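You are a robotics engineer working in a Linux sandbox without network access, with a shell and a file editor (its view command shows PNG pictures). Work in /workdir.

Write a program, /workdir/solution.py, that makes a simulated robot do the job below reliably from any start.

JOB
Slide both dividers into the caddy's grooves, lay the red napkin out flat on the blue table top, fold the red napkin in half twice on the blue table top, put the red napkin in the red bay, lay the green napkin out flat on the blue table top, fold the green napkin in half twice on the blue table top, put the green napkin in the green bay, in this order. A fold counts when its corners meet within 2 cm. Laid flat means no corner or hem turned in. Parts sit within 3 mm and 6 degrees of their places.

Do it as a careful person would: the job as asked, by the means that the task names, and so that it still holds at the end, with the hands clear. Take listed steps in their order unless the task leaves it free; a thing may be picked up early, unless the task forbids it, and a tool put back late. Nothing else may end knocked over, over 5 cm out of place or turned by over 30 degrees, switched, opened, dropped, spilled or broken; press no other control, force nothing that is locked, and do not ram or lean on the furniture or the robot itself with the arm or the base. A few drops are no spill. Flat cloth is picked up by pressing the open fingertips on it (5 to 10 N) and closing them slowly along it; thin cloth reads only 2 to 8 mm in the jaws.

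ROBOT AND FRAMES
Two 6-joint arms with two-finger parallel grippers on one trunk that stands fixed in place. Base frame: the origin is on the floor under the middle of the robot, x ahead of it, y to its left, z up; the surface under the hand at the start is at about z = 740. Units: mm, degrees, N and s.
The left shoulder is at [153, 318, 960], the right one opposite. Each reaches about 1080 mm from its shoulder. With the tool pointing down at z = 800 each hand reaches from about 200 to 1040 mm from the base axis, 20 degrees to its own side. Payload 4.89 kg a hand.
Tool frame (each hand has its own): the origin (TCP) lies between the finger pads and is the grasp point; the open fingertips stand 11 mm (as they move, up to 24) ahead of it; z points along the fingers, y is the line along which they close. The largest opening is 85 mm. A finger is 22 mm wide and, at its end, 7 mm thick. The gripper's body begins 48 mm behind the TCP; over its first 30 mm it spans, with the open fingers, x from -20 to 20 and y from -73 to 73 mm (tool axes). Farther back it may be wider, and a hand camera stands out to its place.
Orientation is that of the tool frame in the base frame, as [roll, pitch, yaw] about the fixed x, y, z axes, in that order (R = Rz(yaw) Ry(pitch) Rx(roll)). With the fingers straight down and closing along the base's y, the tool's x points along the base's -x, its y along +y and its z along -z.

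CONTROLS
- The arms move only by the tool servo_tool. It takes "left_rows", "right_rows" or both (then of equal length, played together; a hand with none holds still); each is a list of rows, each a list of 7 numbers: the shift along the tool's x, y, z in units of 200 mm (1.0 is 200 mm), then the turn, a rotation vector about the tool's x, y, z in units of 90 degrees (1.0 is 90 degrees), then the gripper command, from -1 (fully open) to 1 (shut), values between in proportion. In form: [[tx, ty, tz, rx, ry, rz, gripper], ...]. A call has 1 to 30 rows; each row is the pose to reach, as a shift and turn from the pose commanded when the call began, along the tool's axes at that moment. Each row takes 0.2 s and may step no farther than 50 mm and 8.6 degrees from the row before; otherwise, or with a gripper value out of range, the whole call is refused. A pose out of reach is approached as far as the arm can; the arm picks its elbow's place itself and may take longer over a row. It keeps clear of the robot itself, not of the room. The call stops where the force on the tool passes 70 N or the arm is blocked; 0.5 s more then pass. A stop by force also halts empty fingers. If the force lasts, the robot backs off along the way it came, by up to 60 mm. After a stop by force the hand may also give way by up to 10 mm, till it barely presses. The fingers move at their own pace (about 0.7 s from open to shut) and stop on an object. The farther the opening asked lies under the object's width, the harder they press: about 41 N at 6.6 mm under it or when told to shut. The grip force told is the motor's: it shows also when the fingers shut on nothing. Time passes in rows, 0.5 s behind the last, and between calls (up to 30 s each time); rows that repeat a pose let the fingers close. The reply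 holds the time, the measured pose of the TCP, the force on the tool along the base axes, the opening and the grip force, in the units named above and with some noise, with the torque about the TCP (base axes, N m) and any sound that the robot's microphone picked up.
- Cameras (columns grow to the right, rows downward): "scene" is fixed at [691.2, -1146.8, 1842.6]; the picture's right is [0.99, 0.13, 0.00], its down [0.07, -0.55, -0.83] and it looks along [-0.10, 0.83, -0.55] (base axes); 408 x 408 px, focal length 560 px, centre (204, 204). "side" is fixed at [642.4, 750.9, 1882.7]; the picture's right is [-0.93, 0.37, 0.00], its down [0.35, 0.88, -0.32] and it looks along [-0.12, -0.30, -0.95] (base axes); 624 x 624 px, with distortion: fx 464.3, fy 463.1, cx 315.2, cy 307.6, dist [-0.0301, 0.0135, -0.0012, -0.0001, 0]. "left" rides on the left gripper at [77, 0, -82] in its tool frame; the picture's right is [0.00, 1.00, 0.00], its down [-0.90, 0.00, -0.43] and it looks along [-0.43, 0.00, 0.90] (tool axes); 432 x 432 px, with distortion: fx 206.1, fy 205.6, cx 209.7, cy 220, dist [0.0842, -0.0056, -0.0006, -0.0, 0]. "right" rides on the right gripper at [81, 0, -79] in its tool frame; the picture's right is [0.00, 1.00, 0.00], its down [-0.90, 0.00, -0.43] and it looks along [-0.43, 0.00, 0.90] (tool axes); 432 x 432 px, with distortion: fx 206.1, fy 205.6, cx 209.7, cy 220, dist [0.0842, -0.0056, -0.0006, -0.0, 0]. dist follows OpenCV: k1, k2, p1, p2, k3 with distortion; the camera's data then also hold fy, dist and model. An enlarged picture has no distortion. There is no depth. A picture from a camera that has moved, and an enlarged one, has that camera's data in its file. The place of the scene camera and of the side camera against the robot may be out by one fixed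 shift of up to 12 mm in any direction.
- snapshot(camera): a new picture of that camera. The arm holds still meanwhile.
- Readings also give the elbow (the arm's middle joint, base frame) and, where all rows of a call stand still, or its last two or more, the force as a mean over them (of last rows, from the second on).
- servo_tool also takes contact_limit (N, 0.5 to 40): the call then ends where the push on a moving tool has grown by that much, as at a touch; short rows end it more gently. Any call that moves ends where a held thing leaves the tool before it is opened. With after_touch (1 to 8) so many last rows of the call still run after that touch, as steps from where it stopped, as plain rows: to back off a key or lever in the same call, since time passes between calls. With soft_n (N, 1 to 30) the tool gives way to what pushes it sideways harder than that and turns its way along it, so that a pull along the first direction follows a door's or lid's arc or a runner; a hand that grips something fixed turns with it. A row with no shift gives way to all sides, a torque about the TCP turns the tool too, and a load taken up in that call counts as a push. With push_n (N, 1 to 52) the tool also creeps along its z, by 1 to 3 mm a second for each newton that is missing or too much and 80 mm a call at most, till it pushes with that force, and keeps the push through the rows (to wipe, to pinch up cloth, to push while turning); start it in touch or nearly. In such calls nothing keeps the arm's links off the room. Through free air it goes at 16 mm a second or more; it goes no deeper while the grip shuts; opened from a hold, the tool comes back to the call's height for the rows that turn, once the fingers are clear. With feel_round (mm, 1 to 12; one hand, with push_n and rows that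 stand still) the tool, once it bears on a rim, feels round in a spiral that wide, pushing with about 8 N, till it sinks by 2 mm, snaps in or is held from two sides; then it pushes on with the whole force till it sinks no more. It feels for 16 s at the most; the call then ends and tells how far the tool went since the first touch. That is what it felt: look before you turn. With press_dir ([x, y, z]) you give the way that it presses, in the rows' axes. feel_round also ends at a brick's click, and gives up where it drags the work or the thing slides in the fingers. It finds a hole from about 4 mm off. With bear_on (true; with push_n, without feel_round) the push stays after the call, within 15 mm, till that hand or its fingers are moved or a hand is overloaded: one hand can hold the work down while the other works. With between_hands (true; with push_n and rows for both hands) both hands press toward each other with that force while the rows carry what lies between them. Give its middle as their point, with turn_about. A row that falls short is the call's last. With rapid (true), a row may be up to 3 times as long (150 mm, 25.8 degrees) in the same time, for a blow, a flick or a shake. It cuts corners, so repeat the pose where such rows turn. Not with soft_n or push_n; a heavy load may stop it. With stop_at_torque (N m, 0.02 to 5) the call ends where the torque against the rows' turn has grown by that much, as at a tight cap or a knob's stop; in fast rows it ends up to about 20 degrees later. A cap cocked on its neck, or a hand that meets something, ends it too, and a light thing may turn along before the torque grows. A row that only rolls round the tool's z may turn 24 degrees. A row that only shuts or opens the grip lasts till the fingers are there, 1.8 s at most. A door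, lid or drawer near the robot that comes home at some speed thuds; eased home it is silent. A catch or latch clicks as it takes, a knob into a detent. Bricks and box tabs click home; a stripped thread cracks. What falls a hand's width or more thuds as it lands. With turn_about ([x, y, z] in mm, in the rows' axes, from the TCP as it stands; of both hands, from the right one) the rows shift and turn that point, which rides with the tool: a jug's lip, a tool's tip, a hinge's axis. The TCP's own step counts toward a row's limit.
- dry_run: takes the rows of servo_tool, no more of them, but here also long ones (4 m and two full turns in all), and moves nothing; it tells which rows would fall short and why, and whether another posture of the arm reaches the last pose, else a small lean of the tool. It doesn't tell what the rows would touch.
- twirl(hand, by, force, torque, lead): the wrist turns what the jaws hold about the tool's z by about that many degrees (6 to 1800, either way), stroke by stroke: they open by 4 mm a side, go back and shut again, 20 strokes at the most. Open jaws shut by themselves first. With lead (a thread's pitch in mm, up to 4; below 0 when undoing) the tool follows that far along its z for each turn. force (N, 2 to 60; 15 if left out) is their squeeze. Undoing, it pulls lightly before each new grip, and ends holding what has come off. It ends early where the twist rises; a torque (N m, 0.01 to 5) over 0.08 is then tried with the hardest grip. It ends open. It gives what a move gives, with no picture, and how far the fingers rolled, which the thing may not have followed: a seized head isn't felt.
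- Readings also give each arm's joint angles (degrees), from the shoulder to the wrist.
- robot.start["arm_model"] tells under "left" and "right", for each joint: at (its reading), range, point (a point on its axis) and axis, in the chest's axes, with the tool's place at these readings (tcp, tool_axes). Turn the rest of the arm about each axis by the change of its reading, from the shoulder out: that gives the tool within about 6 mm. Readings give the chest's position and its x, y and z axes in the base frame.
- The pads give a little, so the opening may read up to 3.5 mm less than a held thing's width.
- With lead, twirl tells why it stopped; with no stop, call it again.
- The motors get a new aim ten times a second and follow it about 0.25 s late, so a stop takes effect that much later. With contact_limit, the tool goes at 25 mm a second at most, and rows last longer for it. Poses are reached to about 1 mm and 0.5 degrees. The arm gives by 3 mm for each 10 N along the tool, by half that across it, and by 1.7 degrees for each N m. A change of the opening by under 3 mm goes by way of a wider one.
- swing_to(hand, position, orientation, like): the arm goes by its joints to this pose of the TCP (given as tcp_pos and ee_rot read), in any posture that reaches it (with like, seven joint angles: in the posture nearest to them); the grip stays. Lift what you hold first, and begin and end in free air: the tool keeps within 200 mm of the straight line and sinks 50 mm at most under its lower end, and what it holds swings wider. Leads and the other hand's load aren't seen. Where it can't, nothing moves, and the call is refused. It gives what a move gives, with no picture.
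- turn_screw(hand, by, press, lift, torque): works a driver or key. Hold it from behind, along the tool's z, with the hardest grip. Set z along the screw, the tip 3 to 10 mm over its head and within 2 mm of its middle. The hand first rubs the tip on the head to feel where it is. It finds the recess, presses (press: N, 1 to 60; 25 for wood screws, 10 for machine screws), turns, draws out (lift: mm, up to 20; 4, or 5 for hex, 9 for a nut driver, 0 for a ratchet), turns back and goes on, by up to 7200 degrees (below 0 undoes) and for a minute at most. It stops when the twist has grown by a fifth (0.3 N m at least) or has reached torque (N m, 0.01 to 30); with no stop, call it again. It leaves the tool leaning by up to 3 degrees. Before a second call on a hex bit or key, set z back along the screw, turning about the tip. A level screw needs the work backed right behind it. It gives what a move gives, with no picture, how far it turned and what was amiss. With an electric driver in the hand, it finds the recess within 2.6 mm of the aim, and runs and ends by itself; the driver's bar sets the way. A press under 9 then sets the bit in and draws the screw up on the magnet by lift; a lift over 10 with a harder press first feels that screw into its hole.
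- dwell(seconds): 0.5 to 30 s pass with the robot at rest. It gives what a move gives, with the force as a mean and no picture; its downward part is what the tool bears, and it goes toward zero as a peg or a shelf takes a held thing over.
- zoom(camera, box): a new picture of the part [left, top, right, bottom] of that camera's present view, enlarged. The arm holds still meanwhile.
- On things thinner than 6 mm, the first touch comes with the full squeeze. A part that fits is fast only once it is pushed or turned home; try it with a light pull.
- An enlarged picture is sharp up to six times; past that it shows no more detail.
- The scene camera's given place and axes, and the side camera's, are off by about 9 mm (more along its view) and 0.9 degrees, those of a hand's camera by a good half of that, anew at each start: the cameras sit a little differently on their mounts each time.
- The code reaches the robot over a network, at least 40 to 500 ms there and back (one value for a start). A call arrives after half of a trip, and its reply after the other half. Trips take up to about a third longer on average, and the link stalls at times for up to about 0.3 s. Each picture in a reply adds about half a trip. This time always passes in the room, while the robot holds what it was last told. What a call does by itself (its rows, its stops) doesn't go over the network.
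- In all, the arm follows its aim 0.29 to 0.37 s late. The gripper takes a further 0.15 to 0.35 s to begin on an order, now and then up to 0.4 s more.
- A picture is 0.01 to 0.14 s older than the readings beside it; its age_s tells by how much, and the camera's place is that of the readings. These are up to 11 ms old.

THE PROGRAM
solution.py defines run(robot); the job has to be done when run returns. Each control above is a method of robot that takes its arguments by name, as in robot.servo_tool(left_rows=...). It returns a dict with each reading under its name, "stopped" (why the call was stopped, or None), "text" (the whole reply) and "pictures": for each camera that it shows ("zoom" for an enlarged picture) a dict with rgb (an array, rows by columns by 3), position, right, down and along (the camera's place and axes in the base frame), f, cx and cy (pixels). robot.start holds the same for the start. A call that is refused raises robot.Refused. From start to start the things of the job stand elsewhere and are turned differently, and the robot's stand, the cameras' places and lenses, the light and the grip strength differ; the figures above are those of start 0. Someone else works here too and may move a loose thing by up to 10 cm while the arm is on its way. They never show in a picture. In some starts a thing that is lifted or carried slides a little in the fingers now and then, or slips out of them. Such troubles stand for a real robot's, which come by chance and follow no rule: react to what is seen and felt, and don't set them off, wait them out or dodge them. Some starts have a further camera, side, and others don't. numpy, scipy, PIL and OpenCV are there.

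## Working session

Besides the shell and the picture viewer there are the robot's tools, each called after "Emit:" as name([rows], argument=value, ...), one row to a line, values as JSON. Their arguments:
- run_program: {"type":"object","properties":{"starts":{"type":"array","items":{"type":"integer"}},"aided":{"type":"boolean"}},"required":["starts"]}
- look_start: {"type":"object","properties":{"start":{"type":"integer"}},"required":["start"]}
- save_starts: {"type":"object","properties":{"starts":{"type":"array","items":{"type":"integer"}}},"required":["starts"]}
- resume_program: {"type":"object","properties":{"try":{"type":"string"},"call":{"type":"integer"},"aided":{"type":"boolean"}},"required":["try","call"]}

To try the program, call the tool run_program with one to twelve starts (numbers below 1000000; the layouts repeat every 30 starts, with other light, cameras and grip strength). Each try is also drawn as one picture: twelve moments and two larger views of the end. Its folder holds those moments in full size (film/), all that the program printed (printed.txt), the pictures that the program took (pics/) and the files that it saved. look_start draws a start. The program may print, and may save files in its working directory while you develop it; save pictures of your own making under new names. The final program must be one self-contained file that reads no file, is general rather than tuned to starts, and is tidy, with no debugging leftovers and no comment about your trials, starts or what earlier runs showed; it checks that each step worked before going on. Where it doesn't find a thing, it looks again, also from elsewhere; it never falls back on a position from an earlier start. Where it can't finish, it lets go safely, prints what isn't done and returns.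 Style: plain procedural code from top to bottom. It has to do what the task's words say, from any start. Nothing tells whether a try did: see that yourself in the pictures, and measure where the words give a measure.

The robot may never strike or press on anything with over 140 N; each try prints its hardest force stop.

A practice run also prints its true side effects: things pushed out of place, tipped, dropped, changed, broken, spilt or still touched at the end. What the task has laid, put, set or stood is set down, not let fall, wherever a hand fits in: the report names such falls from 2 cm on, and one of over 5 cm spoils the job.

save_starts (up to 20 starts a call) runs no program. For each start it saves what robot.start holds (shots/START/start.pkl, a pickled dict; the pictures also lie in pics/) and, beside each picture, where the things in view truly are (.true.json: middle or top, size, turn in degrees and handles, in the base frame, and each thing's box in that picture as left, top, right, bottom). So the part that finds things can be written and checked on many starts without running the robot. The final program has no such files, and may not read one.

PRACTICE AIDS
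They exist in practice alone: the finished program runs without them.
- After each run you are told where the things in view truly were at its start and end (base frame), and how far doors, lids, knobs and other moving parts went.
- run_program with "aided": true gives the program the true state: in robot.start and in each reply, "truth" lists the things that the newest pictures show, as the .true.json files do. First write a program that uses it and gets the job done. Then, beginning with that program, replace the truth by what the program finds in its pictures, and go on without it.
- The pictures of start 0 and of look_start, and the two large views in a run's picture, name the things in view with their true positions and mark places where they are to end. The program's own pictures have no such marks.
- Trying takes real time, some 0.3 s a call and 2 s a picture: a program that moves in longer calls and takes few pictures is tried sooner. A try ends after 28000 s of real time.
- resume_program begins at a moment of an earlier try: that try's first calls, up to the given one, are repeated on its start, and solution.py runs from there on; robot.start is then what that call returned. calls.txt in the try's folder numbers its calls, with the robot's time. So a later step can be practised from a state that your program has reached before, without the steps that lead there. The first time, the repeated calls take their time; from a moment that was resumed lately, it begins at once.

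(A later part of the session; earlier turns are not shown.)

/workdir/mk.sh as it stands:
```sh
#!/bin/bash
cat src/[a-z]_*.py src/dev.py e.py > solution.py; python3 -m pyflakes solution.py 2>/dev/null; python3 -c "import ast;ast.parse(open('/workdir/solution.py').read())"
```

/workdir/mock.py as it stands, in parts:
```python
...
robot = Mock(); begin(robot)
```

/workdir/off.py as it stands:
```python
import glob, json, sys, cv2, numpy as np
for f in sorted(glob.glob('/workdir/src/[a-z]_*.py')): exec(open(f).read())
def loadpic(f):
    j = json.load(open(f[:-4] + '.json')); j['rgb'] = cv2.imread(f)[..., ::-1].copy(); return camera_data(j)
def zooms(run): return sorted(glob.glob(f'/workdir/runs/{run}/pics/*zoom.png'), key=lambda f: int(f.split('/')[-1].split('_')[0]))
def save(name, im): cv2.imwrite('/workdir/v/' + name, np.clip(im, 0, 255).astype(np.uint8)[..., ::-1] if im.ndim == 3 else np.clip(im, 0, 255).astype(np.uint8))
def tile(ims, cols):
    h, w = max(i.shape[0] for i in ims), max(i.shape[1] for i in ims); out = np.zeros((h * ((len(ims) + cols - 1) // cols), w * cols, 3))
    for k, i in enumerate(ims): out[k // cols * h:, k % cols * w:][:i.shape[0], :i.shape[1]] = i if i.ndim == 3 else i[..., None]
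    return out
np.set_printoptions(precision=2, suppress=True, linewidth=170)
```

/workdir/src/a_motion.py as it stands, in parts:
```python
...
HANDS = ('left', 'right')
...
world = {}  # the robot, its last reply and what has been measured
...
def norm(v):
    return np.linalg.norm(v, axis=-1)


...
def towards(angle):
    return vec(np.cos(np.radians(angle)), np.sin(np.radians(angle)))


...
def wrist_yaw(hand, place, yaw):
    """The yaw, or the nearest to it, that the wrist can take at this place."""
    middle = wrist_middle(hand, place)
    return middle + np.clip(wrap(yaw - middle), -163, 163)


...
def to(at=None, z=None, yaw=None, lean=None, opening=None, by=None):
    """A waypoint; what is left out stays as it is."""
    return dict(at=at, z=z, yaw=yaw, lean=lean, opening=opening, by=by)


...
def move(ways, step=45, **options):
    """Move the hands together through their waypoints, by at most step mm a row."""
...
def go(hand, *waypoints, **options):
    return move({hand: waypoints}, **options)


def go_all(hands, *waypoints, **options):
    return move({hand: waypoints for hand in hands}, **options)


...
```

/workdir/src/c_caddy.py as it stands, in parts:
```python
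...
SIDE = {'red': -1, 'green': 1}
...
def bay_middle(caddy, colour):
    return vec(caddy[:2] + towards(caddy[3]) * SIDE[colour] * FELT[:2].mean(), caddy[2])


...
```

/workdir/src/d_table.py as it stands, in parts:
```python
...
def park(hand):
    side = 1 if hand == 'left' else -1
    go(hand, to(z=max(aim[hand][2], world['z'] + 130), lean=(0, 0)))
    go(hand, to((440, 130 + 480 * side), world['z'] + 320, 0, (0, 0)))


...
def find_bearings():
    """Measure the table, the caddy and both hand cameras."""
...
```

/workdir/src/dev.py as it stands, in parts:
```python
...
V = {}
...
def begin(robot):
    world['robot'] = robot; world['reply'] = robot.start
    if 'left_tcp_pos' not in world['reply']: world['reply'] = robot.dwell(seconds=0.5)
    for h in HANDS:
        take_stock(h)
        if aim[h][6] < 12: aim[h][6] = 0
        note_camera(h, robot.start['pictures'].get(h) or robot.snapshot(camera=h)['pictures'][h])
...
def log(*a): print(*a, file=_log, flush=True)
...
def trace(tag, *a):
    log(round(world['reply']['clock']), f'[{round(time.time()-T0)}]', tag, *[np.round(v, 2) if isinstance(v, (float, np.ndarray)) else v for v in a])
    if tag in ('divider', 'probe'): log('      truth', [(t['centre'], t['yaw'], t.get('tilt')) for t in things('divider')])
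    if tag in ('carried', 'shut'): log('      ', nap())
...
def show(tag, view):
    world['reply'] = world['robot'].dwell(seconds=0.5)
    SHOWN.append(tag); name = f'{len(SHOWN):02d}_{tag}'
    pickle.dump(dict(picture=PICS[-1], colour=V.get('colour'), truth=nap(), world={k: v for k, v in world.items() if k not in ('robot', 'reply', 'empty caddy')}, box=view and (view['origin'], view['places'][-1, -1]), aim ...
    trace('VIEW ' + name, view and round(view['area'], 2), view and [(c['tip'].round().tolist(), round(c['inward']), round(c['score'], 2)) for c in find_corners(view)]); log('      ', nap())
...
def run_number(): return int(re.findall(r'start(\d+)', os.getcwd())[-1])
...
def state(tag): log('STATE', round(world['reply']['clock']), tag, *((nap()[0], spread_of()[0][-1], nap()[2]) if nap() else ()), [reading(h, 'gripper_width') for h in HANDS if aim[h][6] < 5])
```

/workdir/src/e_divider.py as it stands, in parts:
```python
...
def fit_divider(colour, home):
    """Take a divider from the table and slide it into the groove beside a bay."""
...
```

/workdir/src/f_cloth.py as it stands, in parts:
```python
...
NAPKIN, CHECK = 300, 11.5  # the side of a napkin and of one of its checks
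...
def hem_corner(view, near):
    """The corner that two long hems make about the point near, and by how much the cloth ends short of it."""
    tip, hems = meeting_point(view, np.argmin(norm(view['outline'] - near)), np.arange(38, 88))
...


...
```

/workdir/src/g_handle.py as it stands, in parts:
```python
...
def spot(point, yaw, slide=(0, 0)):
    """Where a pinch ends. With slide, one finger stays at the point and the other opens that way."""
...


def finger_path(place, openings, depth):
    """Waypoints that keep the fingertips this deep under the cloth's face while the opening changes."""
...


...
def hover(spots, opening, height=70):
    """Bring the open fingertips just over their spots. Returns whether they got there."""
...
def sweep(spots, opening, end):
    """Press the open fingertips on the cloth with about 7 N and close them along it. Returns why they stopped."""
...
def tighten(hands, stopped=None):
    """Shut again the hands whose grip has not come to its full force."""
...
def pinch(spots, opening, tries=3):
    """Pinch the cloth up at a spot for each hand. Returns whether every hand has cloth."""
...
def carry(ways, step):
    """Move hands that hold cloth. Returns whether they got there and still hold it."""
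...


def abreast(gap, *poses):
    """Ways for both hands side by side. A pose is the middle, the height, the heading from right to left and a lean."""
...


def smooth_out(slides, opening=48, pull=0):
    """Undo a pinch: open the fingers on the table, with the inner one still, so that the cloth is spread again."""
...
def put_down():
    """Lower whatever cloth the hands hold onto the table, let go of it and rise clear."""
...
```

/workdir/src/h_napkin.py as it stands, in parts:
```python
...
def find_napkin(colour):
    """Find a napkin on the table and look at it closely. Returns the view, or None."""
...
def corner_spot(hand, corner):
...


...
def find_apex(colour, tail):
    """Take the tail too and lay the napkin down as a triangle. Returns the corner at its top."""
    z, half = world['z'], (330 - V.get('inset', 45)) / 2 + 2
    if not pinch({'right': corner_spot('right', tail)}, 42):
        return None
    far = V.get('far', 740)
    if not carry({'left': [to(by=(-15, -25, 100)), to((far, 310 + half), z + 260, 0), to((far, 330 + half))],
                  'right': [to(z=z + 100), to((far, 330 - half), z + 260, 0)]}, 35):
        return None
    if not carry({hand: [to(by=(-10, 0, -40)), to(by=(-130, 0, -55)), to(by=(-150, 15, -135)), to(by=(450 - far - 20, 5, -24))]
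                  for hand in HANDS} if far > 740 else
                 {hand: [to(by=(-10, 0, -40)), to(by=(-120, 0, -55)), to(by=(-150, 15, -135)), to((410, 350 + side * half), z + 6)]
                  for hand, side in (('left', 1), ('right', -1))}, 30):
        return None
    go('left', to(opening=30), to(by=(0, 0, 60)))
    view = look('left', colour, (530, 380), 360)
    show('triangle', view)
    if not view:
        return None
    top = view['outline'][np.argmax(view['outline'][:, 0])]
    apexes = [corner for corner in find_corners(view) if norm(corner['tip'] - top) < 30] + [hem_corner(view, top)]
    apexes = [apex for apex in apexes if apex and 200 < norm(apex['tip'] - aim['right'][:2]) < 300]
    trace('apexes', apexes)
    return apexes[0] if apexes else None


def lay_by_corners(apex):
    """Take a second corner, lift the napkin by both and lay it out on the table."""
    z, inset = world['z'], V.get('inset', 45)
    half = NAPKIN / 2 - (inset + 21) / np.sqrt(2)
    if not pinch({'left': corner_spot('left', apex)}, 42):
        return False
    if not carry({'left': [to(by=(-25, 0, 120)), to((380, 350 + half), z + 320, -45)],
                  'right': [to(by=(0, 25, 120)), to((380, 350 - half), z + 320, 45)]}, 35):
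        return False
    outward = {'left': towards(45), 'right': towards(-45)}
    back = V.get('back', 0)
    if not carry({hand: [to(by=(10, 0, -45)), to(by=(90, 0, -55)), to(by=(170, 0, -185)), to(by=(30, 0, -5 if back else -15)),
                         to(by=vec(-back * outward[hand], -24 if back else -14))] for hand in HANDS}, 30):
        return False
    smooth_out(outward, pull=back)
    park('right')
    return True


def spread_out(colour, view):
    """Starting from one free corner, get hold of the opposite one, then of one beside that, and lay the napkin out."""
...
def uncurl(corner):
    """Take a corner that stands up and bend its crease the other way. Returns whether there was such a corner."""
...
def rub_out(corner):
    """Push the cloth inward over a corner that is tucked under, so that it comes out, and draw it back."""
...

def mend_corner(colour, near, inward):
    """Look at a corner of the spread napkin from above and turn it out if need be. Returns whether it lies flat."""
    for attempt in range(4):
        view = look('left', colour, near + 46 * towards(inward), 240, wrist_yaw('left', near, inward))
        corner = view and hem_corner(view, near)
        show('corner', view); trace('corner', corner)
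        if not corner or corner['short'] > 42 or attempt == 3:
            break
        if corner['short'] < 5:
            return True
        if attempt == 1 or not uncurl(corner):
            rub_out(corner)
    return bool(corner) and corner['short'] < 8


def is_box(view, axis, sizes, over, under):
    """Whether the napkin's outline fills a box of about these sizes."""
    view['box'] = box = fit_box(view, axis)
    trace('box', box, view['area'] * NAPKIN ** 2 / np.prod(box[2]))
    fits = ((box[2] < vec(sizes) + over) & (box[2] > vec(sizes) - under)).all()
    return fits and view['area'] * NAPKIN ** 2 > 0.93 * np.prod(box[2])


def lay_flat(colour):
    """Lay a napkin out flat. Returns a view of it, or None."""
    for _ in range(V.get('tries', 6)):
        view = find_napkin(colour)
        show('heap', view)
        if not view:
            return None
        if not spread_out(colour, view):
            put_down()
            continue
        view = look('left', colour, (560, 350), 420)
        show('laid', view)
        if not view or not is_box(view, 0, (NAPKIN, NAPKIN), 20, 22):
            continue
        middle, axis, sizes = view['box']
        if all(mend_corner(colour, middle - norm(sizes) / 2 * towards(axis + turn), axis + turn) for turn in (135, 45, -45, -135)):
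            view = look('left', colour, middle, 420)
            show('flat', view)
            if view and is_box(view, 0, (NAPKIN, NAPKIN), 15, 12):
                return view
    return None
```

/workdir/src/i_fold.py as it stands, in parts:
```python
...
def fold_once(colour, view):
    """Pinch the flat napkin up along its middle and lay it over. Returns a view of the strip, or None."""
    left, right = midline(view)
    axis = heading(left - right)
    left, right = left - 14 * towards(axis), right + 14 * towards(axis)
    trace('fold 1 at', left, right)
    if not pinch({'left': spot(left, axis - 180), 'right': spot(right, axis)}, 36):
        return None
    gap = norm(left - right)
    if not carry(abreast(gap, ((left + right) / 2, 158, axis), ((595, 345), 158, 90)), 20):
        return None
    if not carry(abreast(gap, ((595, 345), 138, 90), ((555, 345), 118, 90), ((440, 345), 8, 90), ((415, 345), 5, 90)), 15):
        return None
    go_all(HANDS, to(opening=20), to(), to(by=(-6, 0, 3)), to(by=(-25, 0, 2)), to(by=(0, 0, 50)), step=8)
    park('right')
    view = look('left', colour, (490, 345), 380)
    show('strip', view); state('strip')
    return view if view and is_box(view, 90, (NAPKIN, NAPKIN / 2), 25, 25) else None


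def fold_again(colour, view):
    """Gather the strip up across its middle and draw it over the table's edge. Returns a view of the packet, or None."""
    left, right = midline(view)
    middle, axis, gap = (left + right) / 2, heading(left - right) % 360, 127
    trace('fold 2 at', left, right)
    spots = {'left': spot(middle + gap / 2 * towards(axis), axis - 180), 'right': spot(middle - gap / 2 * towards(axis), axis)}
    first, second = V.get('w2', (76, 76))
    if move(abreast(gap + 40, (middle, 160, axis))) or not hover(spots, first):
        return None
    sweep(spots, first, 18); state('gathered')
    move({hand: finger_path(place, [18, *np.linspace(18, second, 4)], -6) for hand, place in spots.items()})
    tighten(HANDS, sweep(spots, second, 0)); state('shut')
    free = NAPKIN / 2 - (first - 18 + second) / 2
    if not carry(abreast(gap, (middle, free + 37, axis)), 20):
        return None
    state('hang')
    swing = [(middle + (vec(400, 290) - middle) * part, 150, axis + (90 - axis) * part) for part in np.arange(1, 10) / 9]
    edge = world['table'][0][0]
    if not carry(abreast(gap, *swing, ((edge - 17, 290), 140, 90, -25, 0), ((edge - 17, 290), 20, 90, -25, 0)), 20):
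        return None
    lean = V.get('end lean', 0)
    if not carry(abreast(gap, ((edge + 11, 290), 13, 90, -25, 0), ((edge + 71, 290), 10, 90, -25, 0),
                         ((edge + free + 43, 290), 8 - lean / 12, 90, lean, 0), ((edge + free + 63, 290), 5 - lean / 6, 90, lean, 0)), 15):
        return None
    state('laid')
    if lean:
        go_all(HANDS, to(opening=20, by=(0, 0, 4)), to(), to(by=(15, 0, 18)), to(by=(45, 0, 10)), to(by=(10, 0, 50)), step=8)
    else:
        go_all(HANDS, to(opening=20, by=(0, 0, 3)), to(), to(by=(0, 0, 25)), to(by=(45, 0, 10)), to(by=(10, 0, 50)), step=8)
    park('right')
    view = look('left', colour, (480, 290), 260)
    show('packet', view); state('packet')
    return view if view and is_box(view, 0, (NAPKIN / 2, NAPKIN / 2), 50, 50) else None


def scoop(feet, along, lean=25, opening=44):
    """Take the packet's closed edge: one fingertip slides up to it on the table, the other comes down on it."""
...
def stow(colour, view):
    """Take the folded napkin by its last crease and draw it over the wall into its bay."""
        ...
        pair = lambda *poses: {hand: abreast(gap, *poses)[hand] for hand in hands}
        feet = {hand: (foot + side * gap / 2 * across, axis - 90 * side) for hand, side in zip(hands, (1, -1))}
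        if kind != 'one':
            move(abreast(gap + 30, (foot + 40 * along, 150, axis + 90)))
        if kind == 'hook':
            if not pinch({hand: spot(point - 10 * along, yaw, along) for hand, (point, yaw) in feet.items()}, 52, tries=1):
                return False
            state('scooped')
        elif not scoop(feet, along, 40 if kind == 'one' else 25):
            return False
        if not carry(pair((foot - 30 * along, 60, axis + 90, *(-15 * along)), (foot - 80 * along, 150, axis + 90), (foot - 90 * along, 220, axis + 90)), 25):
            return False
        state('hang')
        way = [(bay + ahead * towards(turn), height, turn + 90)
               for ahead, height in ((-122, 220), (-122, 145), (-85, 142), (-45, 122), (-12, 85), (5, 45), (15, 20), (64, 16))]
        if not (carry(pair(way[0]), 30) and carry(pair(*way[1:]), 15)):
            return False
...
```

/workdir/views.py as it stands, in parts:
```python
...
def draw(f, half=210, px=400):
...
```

View /workdir/v/a.png

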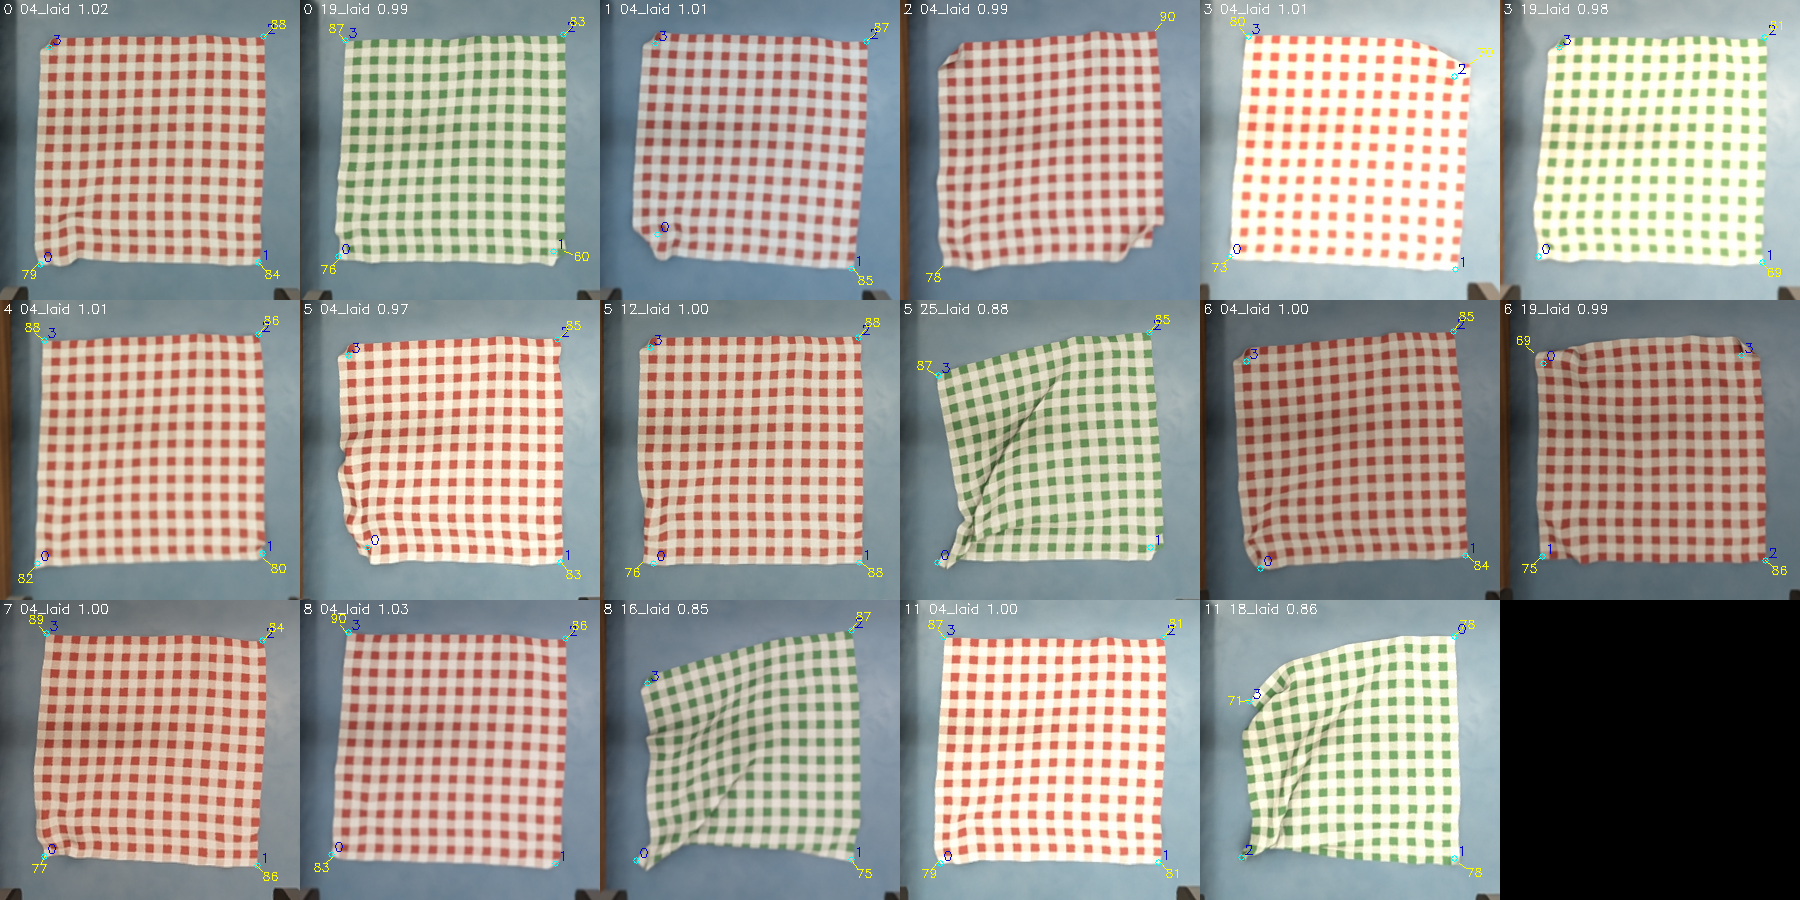

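```bash
cd /workdir && cat > seq.py <<'E'
"""seq.py cols half px run:start:names ... : chosen VIEW moments"""
import sys; A=sys.argv[:]; sys.argv=['x']; __name__='m'; exec(open('/workdir/views.py').read())
ims=[]
for a in A[4:]:
    run,s,names=a.split(':')
    for n in names.split(','): ims+=[draw(f,int(A[2]),int(A[3])) for f in sorted(glob.glob(f'/workdir/runs/{run}_start{s}/*{n}*.pkl'))]
save('a.png',tile(ims,int(A[1])))
E
python3 seq.py 6 180 300 046:5:23_,24_ 046:8:14_,15_ 046:11:16_,17_ 046:0:17_,18_ 046:3:17_,18_ 046:4:02_,03_
```

```text
(no output)
```

View /workdir/v/a.png

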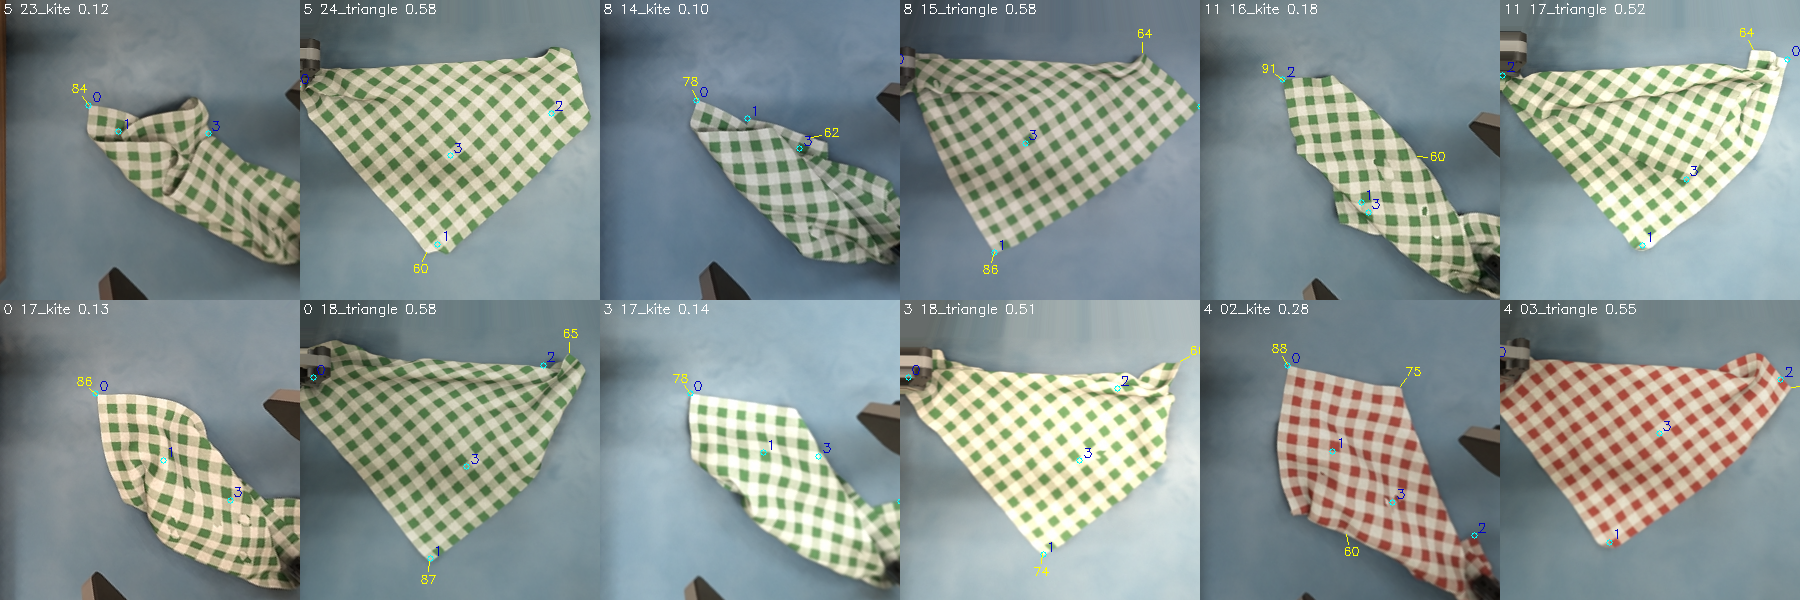

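```bash
cd /workdir && python3 brief.py 046 1 2 4 6 7 10 | cut -c1-260; grep -h -A1 "VIEW .*kite" runs/046_start{2,4,7,10}/log.txt | grep -v "^--" | paste - - | cut -c1-230
```

```text
== 1

#red 
  01_heap@227:0.33 p1.8 02_kite@260:0.26 p0.1 p1.5 03_triangle@303:0.59 p1.9 04_laid@340:1.01 box[302.6,303.9] c25 U2.1 c19 R c2 c14 U1.9 c6 R c5 c0 c1 13_flat@457:1.01 box[303.1,303.3] p1.9/2.0 14_strip@501:0.53 box[308.6,154.9] p17.3/18.5 p2.4/2.7 15_packet@
== 2

#red 
  01_heap@546:0.33 p1.9 02_kite@576:0.28 p0.1 p1.7 03_triangle@610:0.59 p2.4 04_laid@644:0.99 box[302.2,299.7] c3 c25 U1.5 c10 R c12 U1.4 c6 c2 c10 U1.8 c37 R c40 U2.1 c39 
  15_heap@836:1.0 STOP:force p1.5 16_kite@867:0.22 p6.6 17_triangle@901:0.62
== 4

#red 
  01_heap@154:0.33 p1.8 02_kite@188:0.28 p0.0 p4.3 03_triangle@229:0.57 p2.1 04_laid@264:1.01 box[301.5,304.7] c5 c1 c4 c7 U1.0 c30 R c18 U1.9 c27 
  12_heap@394:1.01 p1.7 13_kite@420:0.22 PUT 
  14_heap@437:0.46 p3.6 15_kite@474:0.02 PUT PUT
== 6

#red 
  01_heap@146:0.33 p1.9 02_kite@175:0.24 p0.9 p2.2 03_triangle@214:0.57 p2.2 04_laid@248:1.0 box[298.7,301.4] c5 U1.9 c23 R c7 U0.0 R c6 c15 U1.6 c12 R c13 U0.1 R c13 
  13_heap@391:1.01 STOP:force p1.6 14_kite@421:0.21 p1.7 15_triangle@450:0.51 p1.6 STOP:reach rightthe arm would meet the other arm PUT 
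  16_heap@483:0.52 p0.0 p2.2 17_kite@522:0.16 p2.0 18_triangle@546:0.55 p0.1 p0.5 p2.0 19_laid@599:0.99 box[299.9,303.1] c2 c5 c17 U1.8 c3 c1 25_flat@647:0.99 box[298.7,303.2] p2.0/1.3 26_strip@678:0.53 box[308.8,156.6] STOP:force p15.4/16.0 STOP:force p3.5/3.
#green 
  29_heap@801:0.26 p4.3 30_kite@838:0.16 p1.3 STOP:slip PUT 
  31_heap@876:0.22 p2.1
== 7

#red 
  01_heap@208:0.33 p1.9 02_kite@244:0.26 p0.0 p1.4 03_triangle@281:0.58 p3.5 04_laid@324:1.0 box[301.,302.] c6 U1.7 c7 R c2 c0 c4 c2 11_flat@391:1.01 box[301.5,304.2] p2.2/2.1 12_strip@432:0.53 box[311.9,153.1] p18.2/15.5 STOP:force p7.5/12.2 13_packet@498:0.2
== 10

#red 
  01_heap@160:0.33 p2.2 02_kite@197:0.29 p1.2 PUT 
  03_heap@240:0.26 p1.9 04_kite@266:0.23 p1.5 STOP:reach leftthe arm can't take that pose from this posture 05_triangle@293:0.8 p0.4 p3.7 STOP:reach leftthe arm would meet the other arm PUT STOP:reach leftthe arm would meet the other arm STOP:reach rightthe ar
  06_heap@346:0.29 p0.0 p2.0 07_kite@410:0.24 PUT PUT
576 [586] VIEW 02_kite 0.28 [([438.0, 272.0], 33, 0.9), ([606.0, 260.0], 117, 0.67)]	       None
867 [1018] VIEW 16_kite 0.22 [([392.0, 332.0], 29, 0.89), ([568.0, 303.0], 136, 0.82), ([401.0, 375.0], -48, 0.72)]	       None
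188 [271] VIEW 02_kite 0.28 [([430.0, 280.0], 33, 0.88), ([456.0, 415.0], -40, 0.76), ([633.0, 350.0], -167, 0.61)]	       ([[430, 280, 741], [533, 334, 741], [634, 504, 742], [594, 406, 740]], 0.41, 771.0)
420 [685] VIEW 13_kite 0.22 [([501.0, 469.0], -68, 0.63)]	       ([[426, 356, 741], [586, 335, 741], [673, 486, 752], [579, 419, 741]], 0.43, 780.0)
474 [810] VIEW 15_kite 0.02 [([493.0, 449.0], 12, 0.83)]	       ([[641, 322, 741], [658, 491, 743], [495, 448, 741], [636, 514, 741]], 0.34, 779.0)
244 [324] VIEW 02_kite 0.26 [([461.0, 250.0], 38, 0.87), ([472.0, 386.0], -35, 0.68)]	       ([[460, 250, 741], [548, 358, 748], [659, 514, 741], [589, 418, 741]], 0.4, 769.0)
197 [290] VIEW 02_kite 0.29 [([440.0, 270.0], 36, 0.91), ([461.0, 406.0], -35, 0.68), ([644.0, 342.0], -172, 0.63)]	       ([[440, 271, 741], [532, 328, 741], [663, 498, 741], [596, 381, 741]], 0.42, 766.0)
266 [492] VIEW 04_kite 0.23 [([456.0, 371.0], 10, 0.88), ([673.0, 309.0], -172, 0.67), ([527.0, 456.0], -91, 0.61), ([639.0, 250.0], 102, 0.61)]	       ([[666, 535, 749], [459, 370, 747], [581, 294, 746], [687, 462, 740]], 0.46, 7
410 [825] VIEW 07_kite 0.24 [([557.0, 427.0], -92, 0.81)]	       ([[613, 429, 741], [670, 508, 741], [528, 334, 755], [509, 261, 741]], 0.37, 770.0)
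```

```bash
cd /workdir && cp -r src src_046 && python3 - <<'E'
import re
def sub(f,a,b):
    s=open(f).read(); assert a in s,(f,a); open(f,'w').write(s.replace(a,b))
f='src/h_napkin.py'
s=open(f).read()
i=s.index("    far = V.get('far', 740)"); j=s.index("    go('left', to(opening=30), to(by=(0, 0, 60)))")
s=s[:i]+'''    if not carry({'left': [to(by=(-15, -25, 100)), to((760, 310 + half), z + 260, 0), to((760, 330 + half))],
                  'right': [to(z=z + 100), to((760, 330 - half), z + 260, 0)]}, 35):
        return None
    way = V.get('tri', ((755, 330, 222), (650, 335, 192), (540, 345, 135), (440, 350, 35), (410, 350, 6)))
    if not carry({hand: [to((x, y + side * half), z + height) for x, y, height in way]
                  for hand, side in (('left', 1), ('right', -1))}, 30):
        return None
'''+s[j:]
i=s.index("    if not carry({'left': [to(by=(-25, 0, 120)), to((380"); j=s.index("    park('right')\n    return True")
s=s[:i]+'''    edge = world['table'][0][0]
    if not carry({'left': [to(by=(-25, 0, 120)), to((400, 350 + half), z + 320, -45)],
                  'right': [to(by=(0, 25, 120)), to((400, 350 - half), z + 320, 45)]}, 35):
        return False
    way = ((-45, 320, -25), (-40, 130, -25), (50, 90, -20), (275, 60, 0), (305, 35, 0), (322, 20, 0), (322, 6, 0))
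    if not carry({hand: [to((edge + ahead, 350 + side * half), z + height, lean=(lean, 0)) for ahead, height, lean in way]
                  for hand, side in (('left', 1), ('right', -1))}, 30):
        return False
    smooth_out({'left': towards(45), 'right': towards(-45)}, pull=V.get('pull', 0))
'''+s[j:]
s=s.replace("corner_spot('right', tail)}, 42)","corner_spot('right', tail)}, 48)")
i=s.index("def mend_corner"); j=s.index("def is_box")
s=s[:i]+'''def mend_corner(colour, whole, near, inward):
    """Look at a corner of the spread napkin from above and turn it out if need be. Returns whether it lies flat."""
    aslant = hem_corner(whole, near)
    trace('aslant', aslant)
    if aslant and aslant['short'] < V.get('skip', -9):
        return True
    for attempt in range(3):
        view = look('left', colour, near + 46 * towards(inward), 240, wrist_yaw('left', near, inward))
        corner = view and hem_corner(view, near)
        show('corner', view); trace('corner', corner)
        if not corner or corner['short'] > 42 or attempt == 2:
            break
        if corner['short'] < 9:
            return True
        if attempt:
            aslant = hem_corner(look('left', colour, near + 200 * towards(inward), 420, 0) or view, near)
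            trace('aslant', aslant)
        if aslant and corner['short'] - aslant['short'] > 5:
            uncurl(corner)
        else:
            rub_out(corner)
    return bool(corner) and corner['short'] < V.get('lax', 9)


'''+s[j:]
s=s.replace("mend_corner(colour, middle - norm(sizes)","mend_corner(colour, view, middle - norm(sizes)")
s=s.replace("if not view or not is_box(view, 0, (NAPKIN, NAPKIN), 20, 22):","if not view or not is_box(view, 0, (NAPKIN, NAPKIN), 20, 22) or view['area'] < 0.94:")
s=s.replace("look('left', colour, (560, 350), 420)","look('left', colour, (550, 350), 420)")
open(f,'w').write(s)

f='src/i_fold.py'
s=open(f).read()
i=s.index("    gap = norm(left - right)\n"); j=s.index("    park('right')\n    view = look('left', colour, (490, 345), 380)")
s=s[:i]+'''    gap, edge = norm(left - right), world['table'][0][0]
    if not carry(abreast(gap, ((left + right) / 2, 165, axis), ((edge - 30, 345), 165, 90, -25, 0)), 25):
        return None
    state('hang 1')
    if not carry(abreast(gap, ((edge - 20, 345), 30, 90, -25, 0), ((edge + 15, 345), 18, 90, -25, 0),
                         ((edge + 185, 345), 12, 90, -25, 0), ((edge + 205, 345), 9, 90, -25, 0)), 18):
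        return None
    go_all(HANDS, to(opening=20, by=(0, 0, 4)), to(), to(by=(8, 0, 3)), to(by=(25, 0, 2)), to(by=(5, 0, 50)), step=8)
'''+s[j:]
s=s.replace("look('left', colour, (490, 345), 380)","look('left', colour, (480, 345), 380)")
i=s.index("    first, second = V.get('w2'"); j=s.index("    if not carry(abreast(gap, (middle, free + 37, axis)), 20):")
s=s[:i]+'''    strokes = V.get('w2', ((76, 26), (76, 26)))
    if move(abreast(gap + 40, (middle, 160, axis))) or not hover(spots, strokes[0][0]):
        return None
    for (wide, narrow), (then, _) in zip(strokes, strokes[1:] + ((0, 0),)):
        sweep(spots, wide, narrow); state('gathered')
        move({hand: finger_path(place, [narrow, *np.linspace(narrow, then, 4)], -V.get('over', 6)) for hand, place in spots.items()})
    tighten(HANDS); state('shut')
    free = NAPKIN / 2 - (sum(wide - narrow for wide, narrow in strokes) + narrow) / 2
'''+s[j:]
s=s.replace("lean = V.get('end lean', 0)","lean = V.get('end lean', -25)")
s=s.replace("scoop(feet, along, 40 if kind == 'one' else 25)","scoop(feet, along, V.get('slant', 40) if kind == 'one' else 25, V.get('wide', 44))")
open(f,'w').write(s)
E
cat > e.py <<'E'
def dump(colour):
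    put_down(); view = find_napkin(colour)
    if view and pinch({'left': spot(view['middle'], 0)}, 60):
        go('left', to(z=1090), to(bay_middle(world['caddy'], colour)[:2]), to(z=790), to(opening=30), to(), to(z=950))
def run(robot):
    begin(robot); n = run_number(); V['cap'] = 950; V['tries'] = 2; V['lax'] = 30
    ok = find_bearings(); trace('bearings', ok, world['caddy'], world['table'].tolist())
    try:
        home = []
        for c in SIDE:
            ok = fit_divider(c, home); trace('fitted', c, ok); home += [c] * ok
        for k, colour in enumerate(SIDE):
            V['colour'] = colour
            V['pull'] = (0, 8)[(n + k) % 2]
            V['stow'], V['foot'], V['slant'], V['wide'] = (('two', 20, 25, 44), ('one', 20, 40, 44), ('one', 30, 45, 56))[(n + k) % 3]
            V['w2'] = (((76, 26), (76, 26)), ((84, 26),), ((70, 32), (70, 32), (70, 26)), ((84, 30), (60, 22)))[(n // 3 + k) % 4]
            log('VARIANT', V)
            view = lay_flat(colour)
            view = view and fold_once(colour, view)
            view = view and fold_again(colour, view)
            if not (view and stow(colour, view)) and not k: dump(colour)
    except Timeout: print('cap')
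E
./mk.sh; cat > /tmp/t.py <<'E'
exec(open('/workdir/mock.py').read())
print(find_bearings(), world['caddy'], world['table'], robot.t)
robot.bars=[]; robot.held=2
for colour,poly,kinds in (('red',(490,680,-11,130,170),('two','one')),('green',(740,660,8,130,170),('two','one'))):
    V['colour']=colour; robot.polys=[poly+(colour,)]; V['slant']=45
    view=find_napkin(colour)
    _look=look
    def look(hand,colour,centre,size,yaw=0):
        robot.polys=[(555,275,0,120,120,colour)] if hand=='right' else [(500,345,45,170,170,colour)]
        return _look(hand,colour,centre,size,yaw)
    _f=find_corners; find_corners=lambda v: sorted(_f(v),key=lambda c: min(norm(c['tip']-(495,215)),norm(c['tip']-(618,345))))
    print(spread_out(colour,view), robot.t); look=_look; find_corners=_f
    robot.polys=[(552,347,3,300,300,colour)]; view=look('left',colour,(560,350),420); print(is_box(view,0,(300,300),20,22))
    middle, axis, sizes = view['box']
    for turn in (135,45,-45,-135):
        near=middle - norm(sizes) / 2 * towards(axis + turn); print(mend_corner(colour, view, near, axis + turn))
        look('left', colour, near + 200 * towards(axis+turn), 420, 0)
    robot.polys=[(478,347,-2,150,300,colour)]; view=fold_once(colour,view); print(bool(view),robot.t)
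    robot.polys=[(476,290,1,150,150,colour)]; view=fold_again(colour,view); print(bool(view),robot.t)
    for V['stow'] in kinds: print(V['stow'], stow(colour,view), robot.t)
    put_down()
E
mkdir -p /tmp/m && cd /tmp/m && time python3 /tmp/t.py 2>&1 | tail -40
```

```text
True [589.   45.2 746.    0.1] [[331. -88.]
 [880. 848.]] 55.900000000000006
True 143.50000000000006
True
True
True
True
True
True 210.40000000000006
True 256.80000000000007
two True 289.4000000000001
one True 318.2000000000001
True 407.5999999999999
True
True
True
True
True
True 474.4999999999998
True 520.8999999999997
two True 553.6999999999998
one True 582.6999999999998
real	0m14.740s
user	0m14.825s
sys	0m0.323s
```

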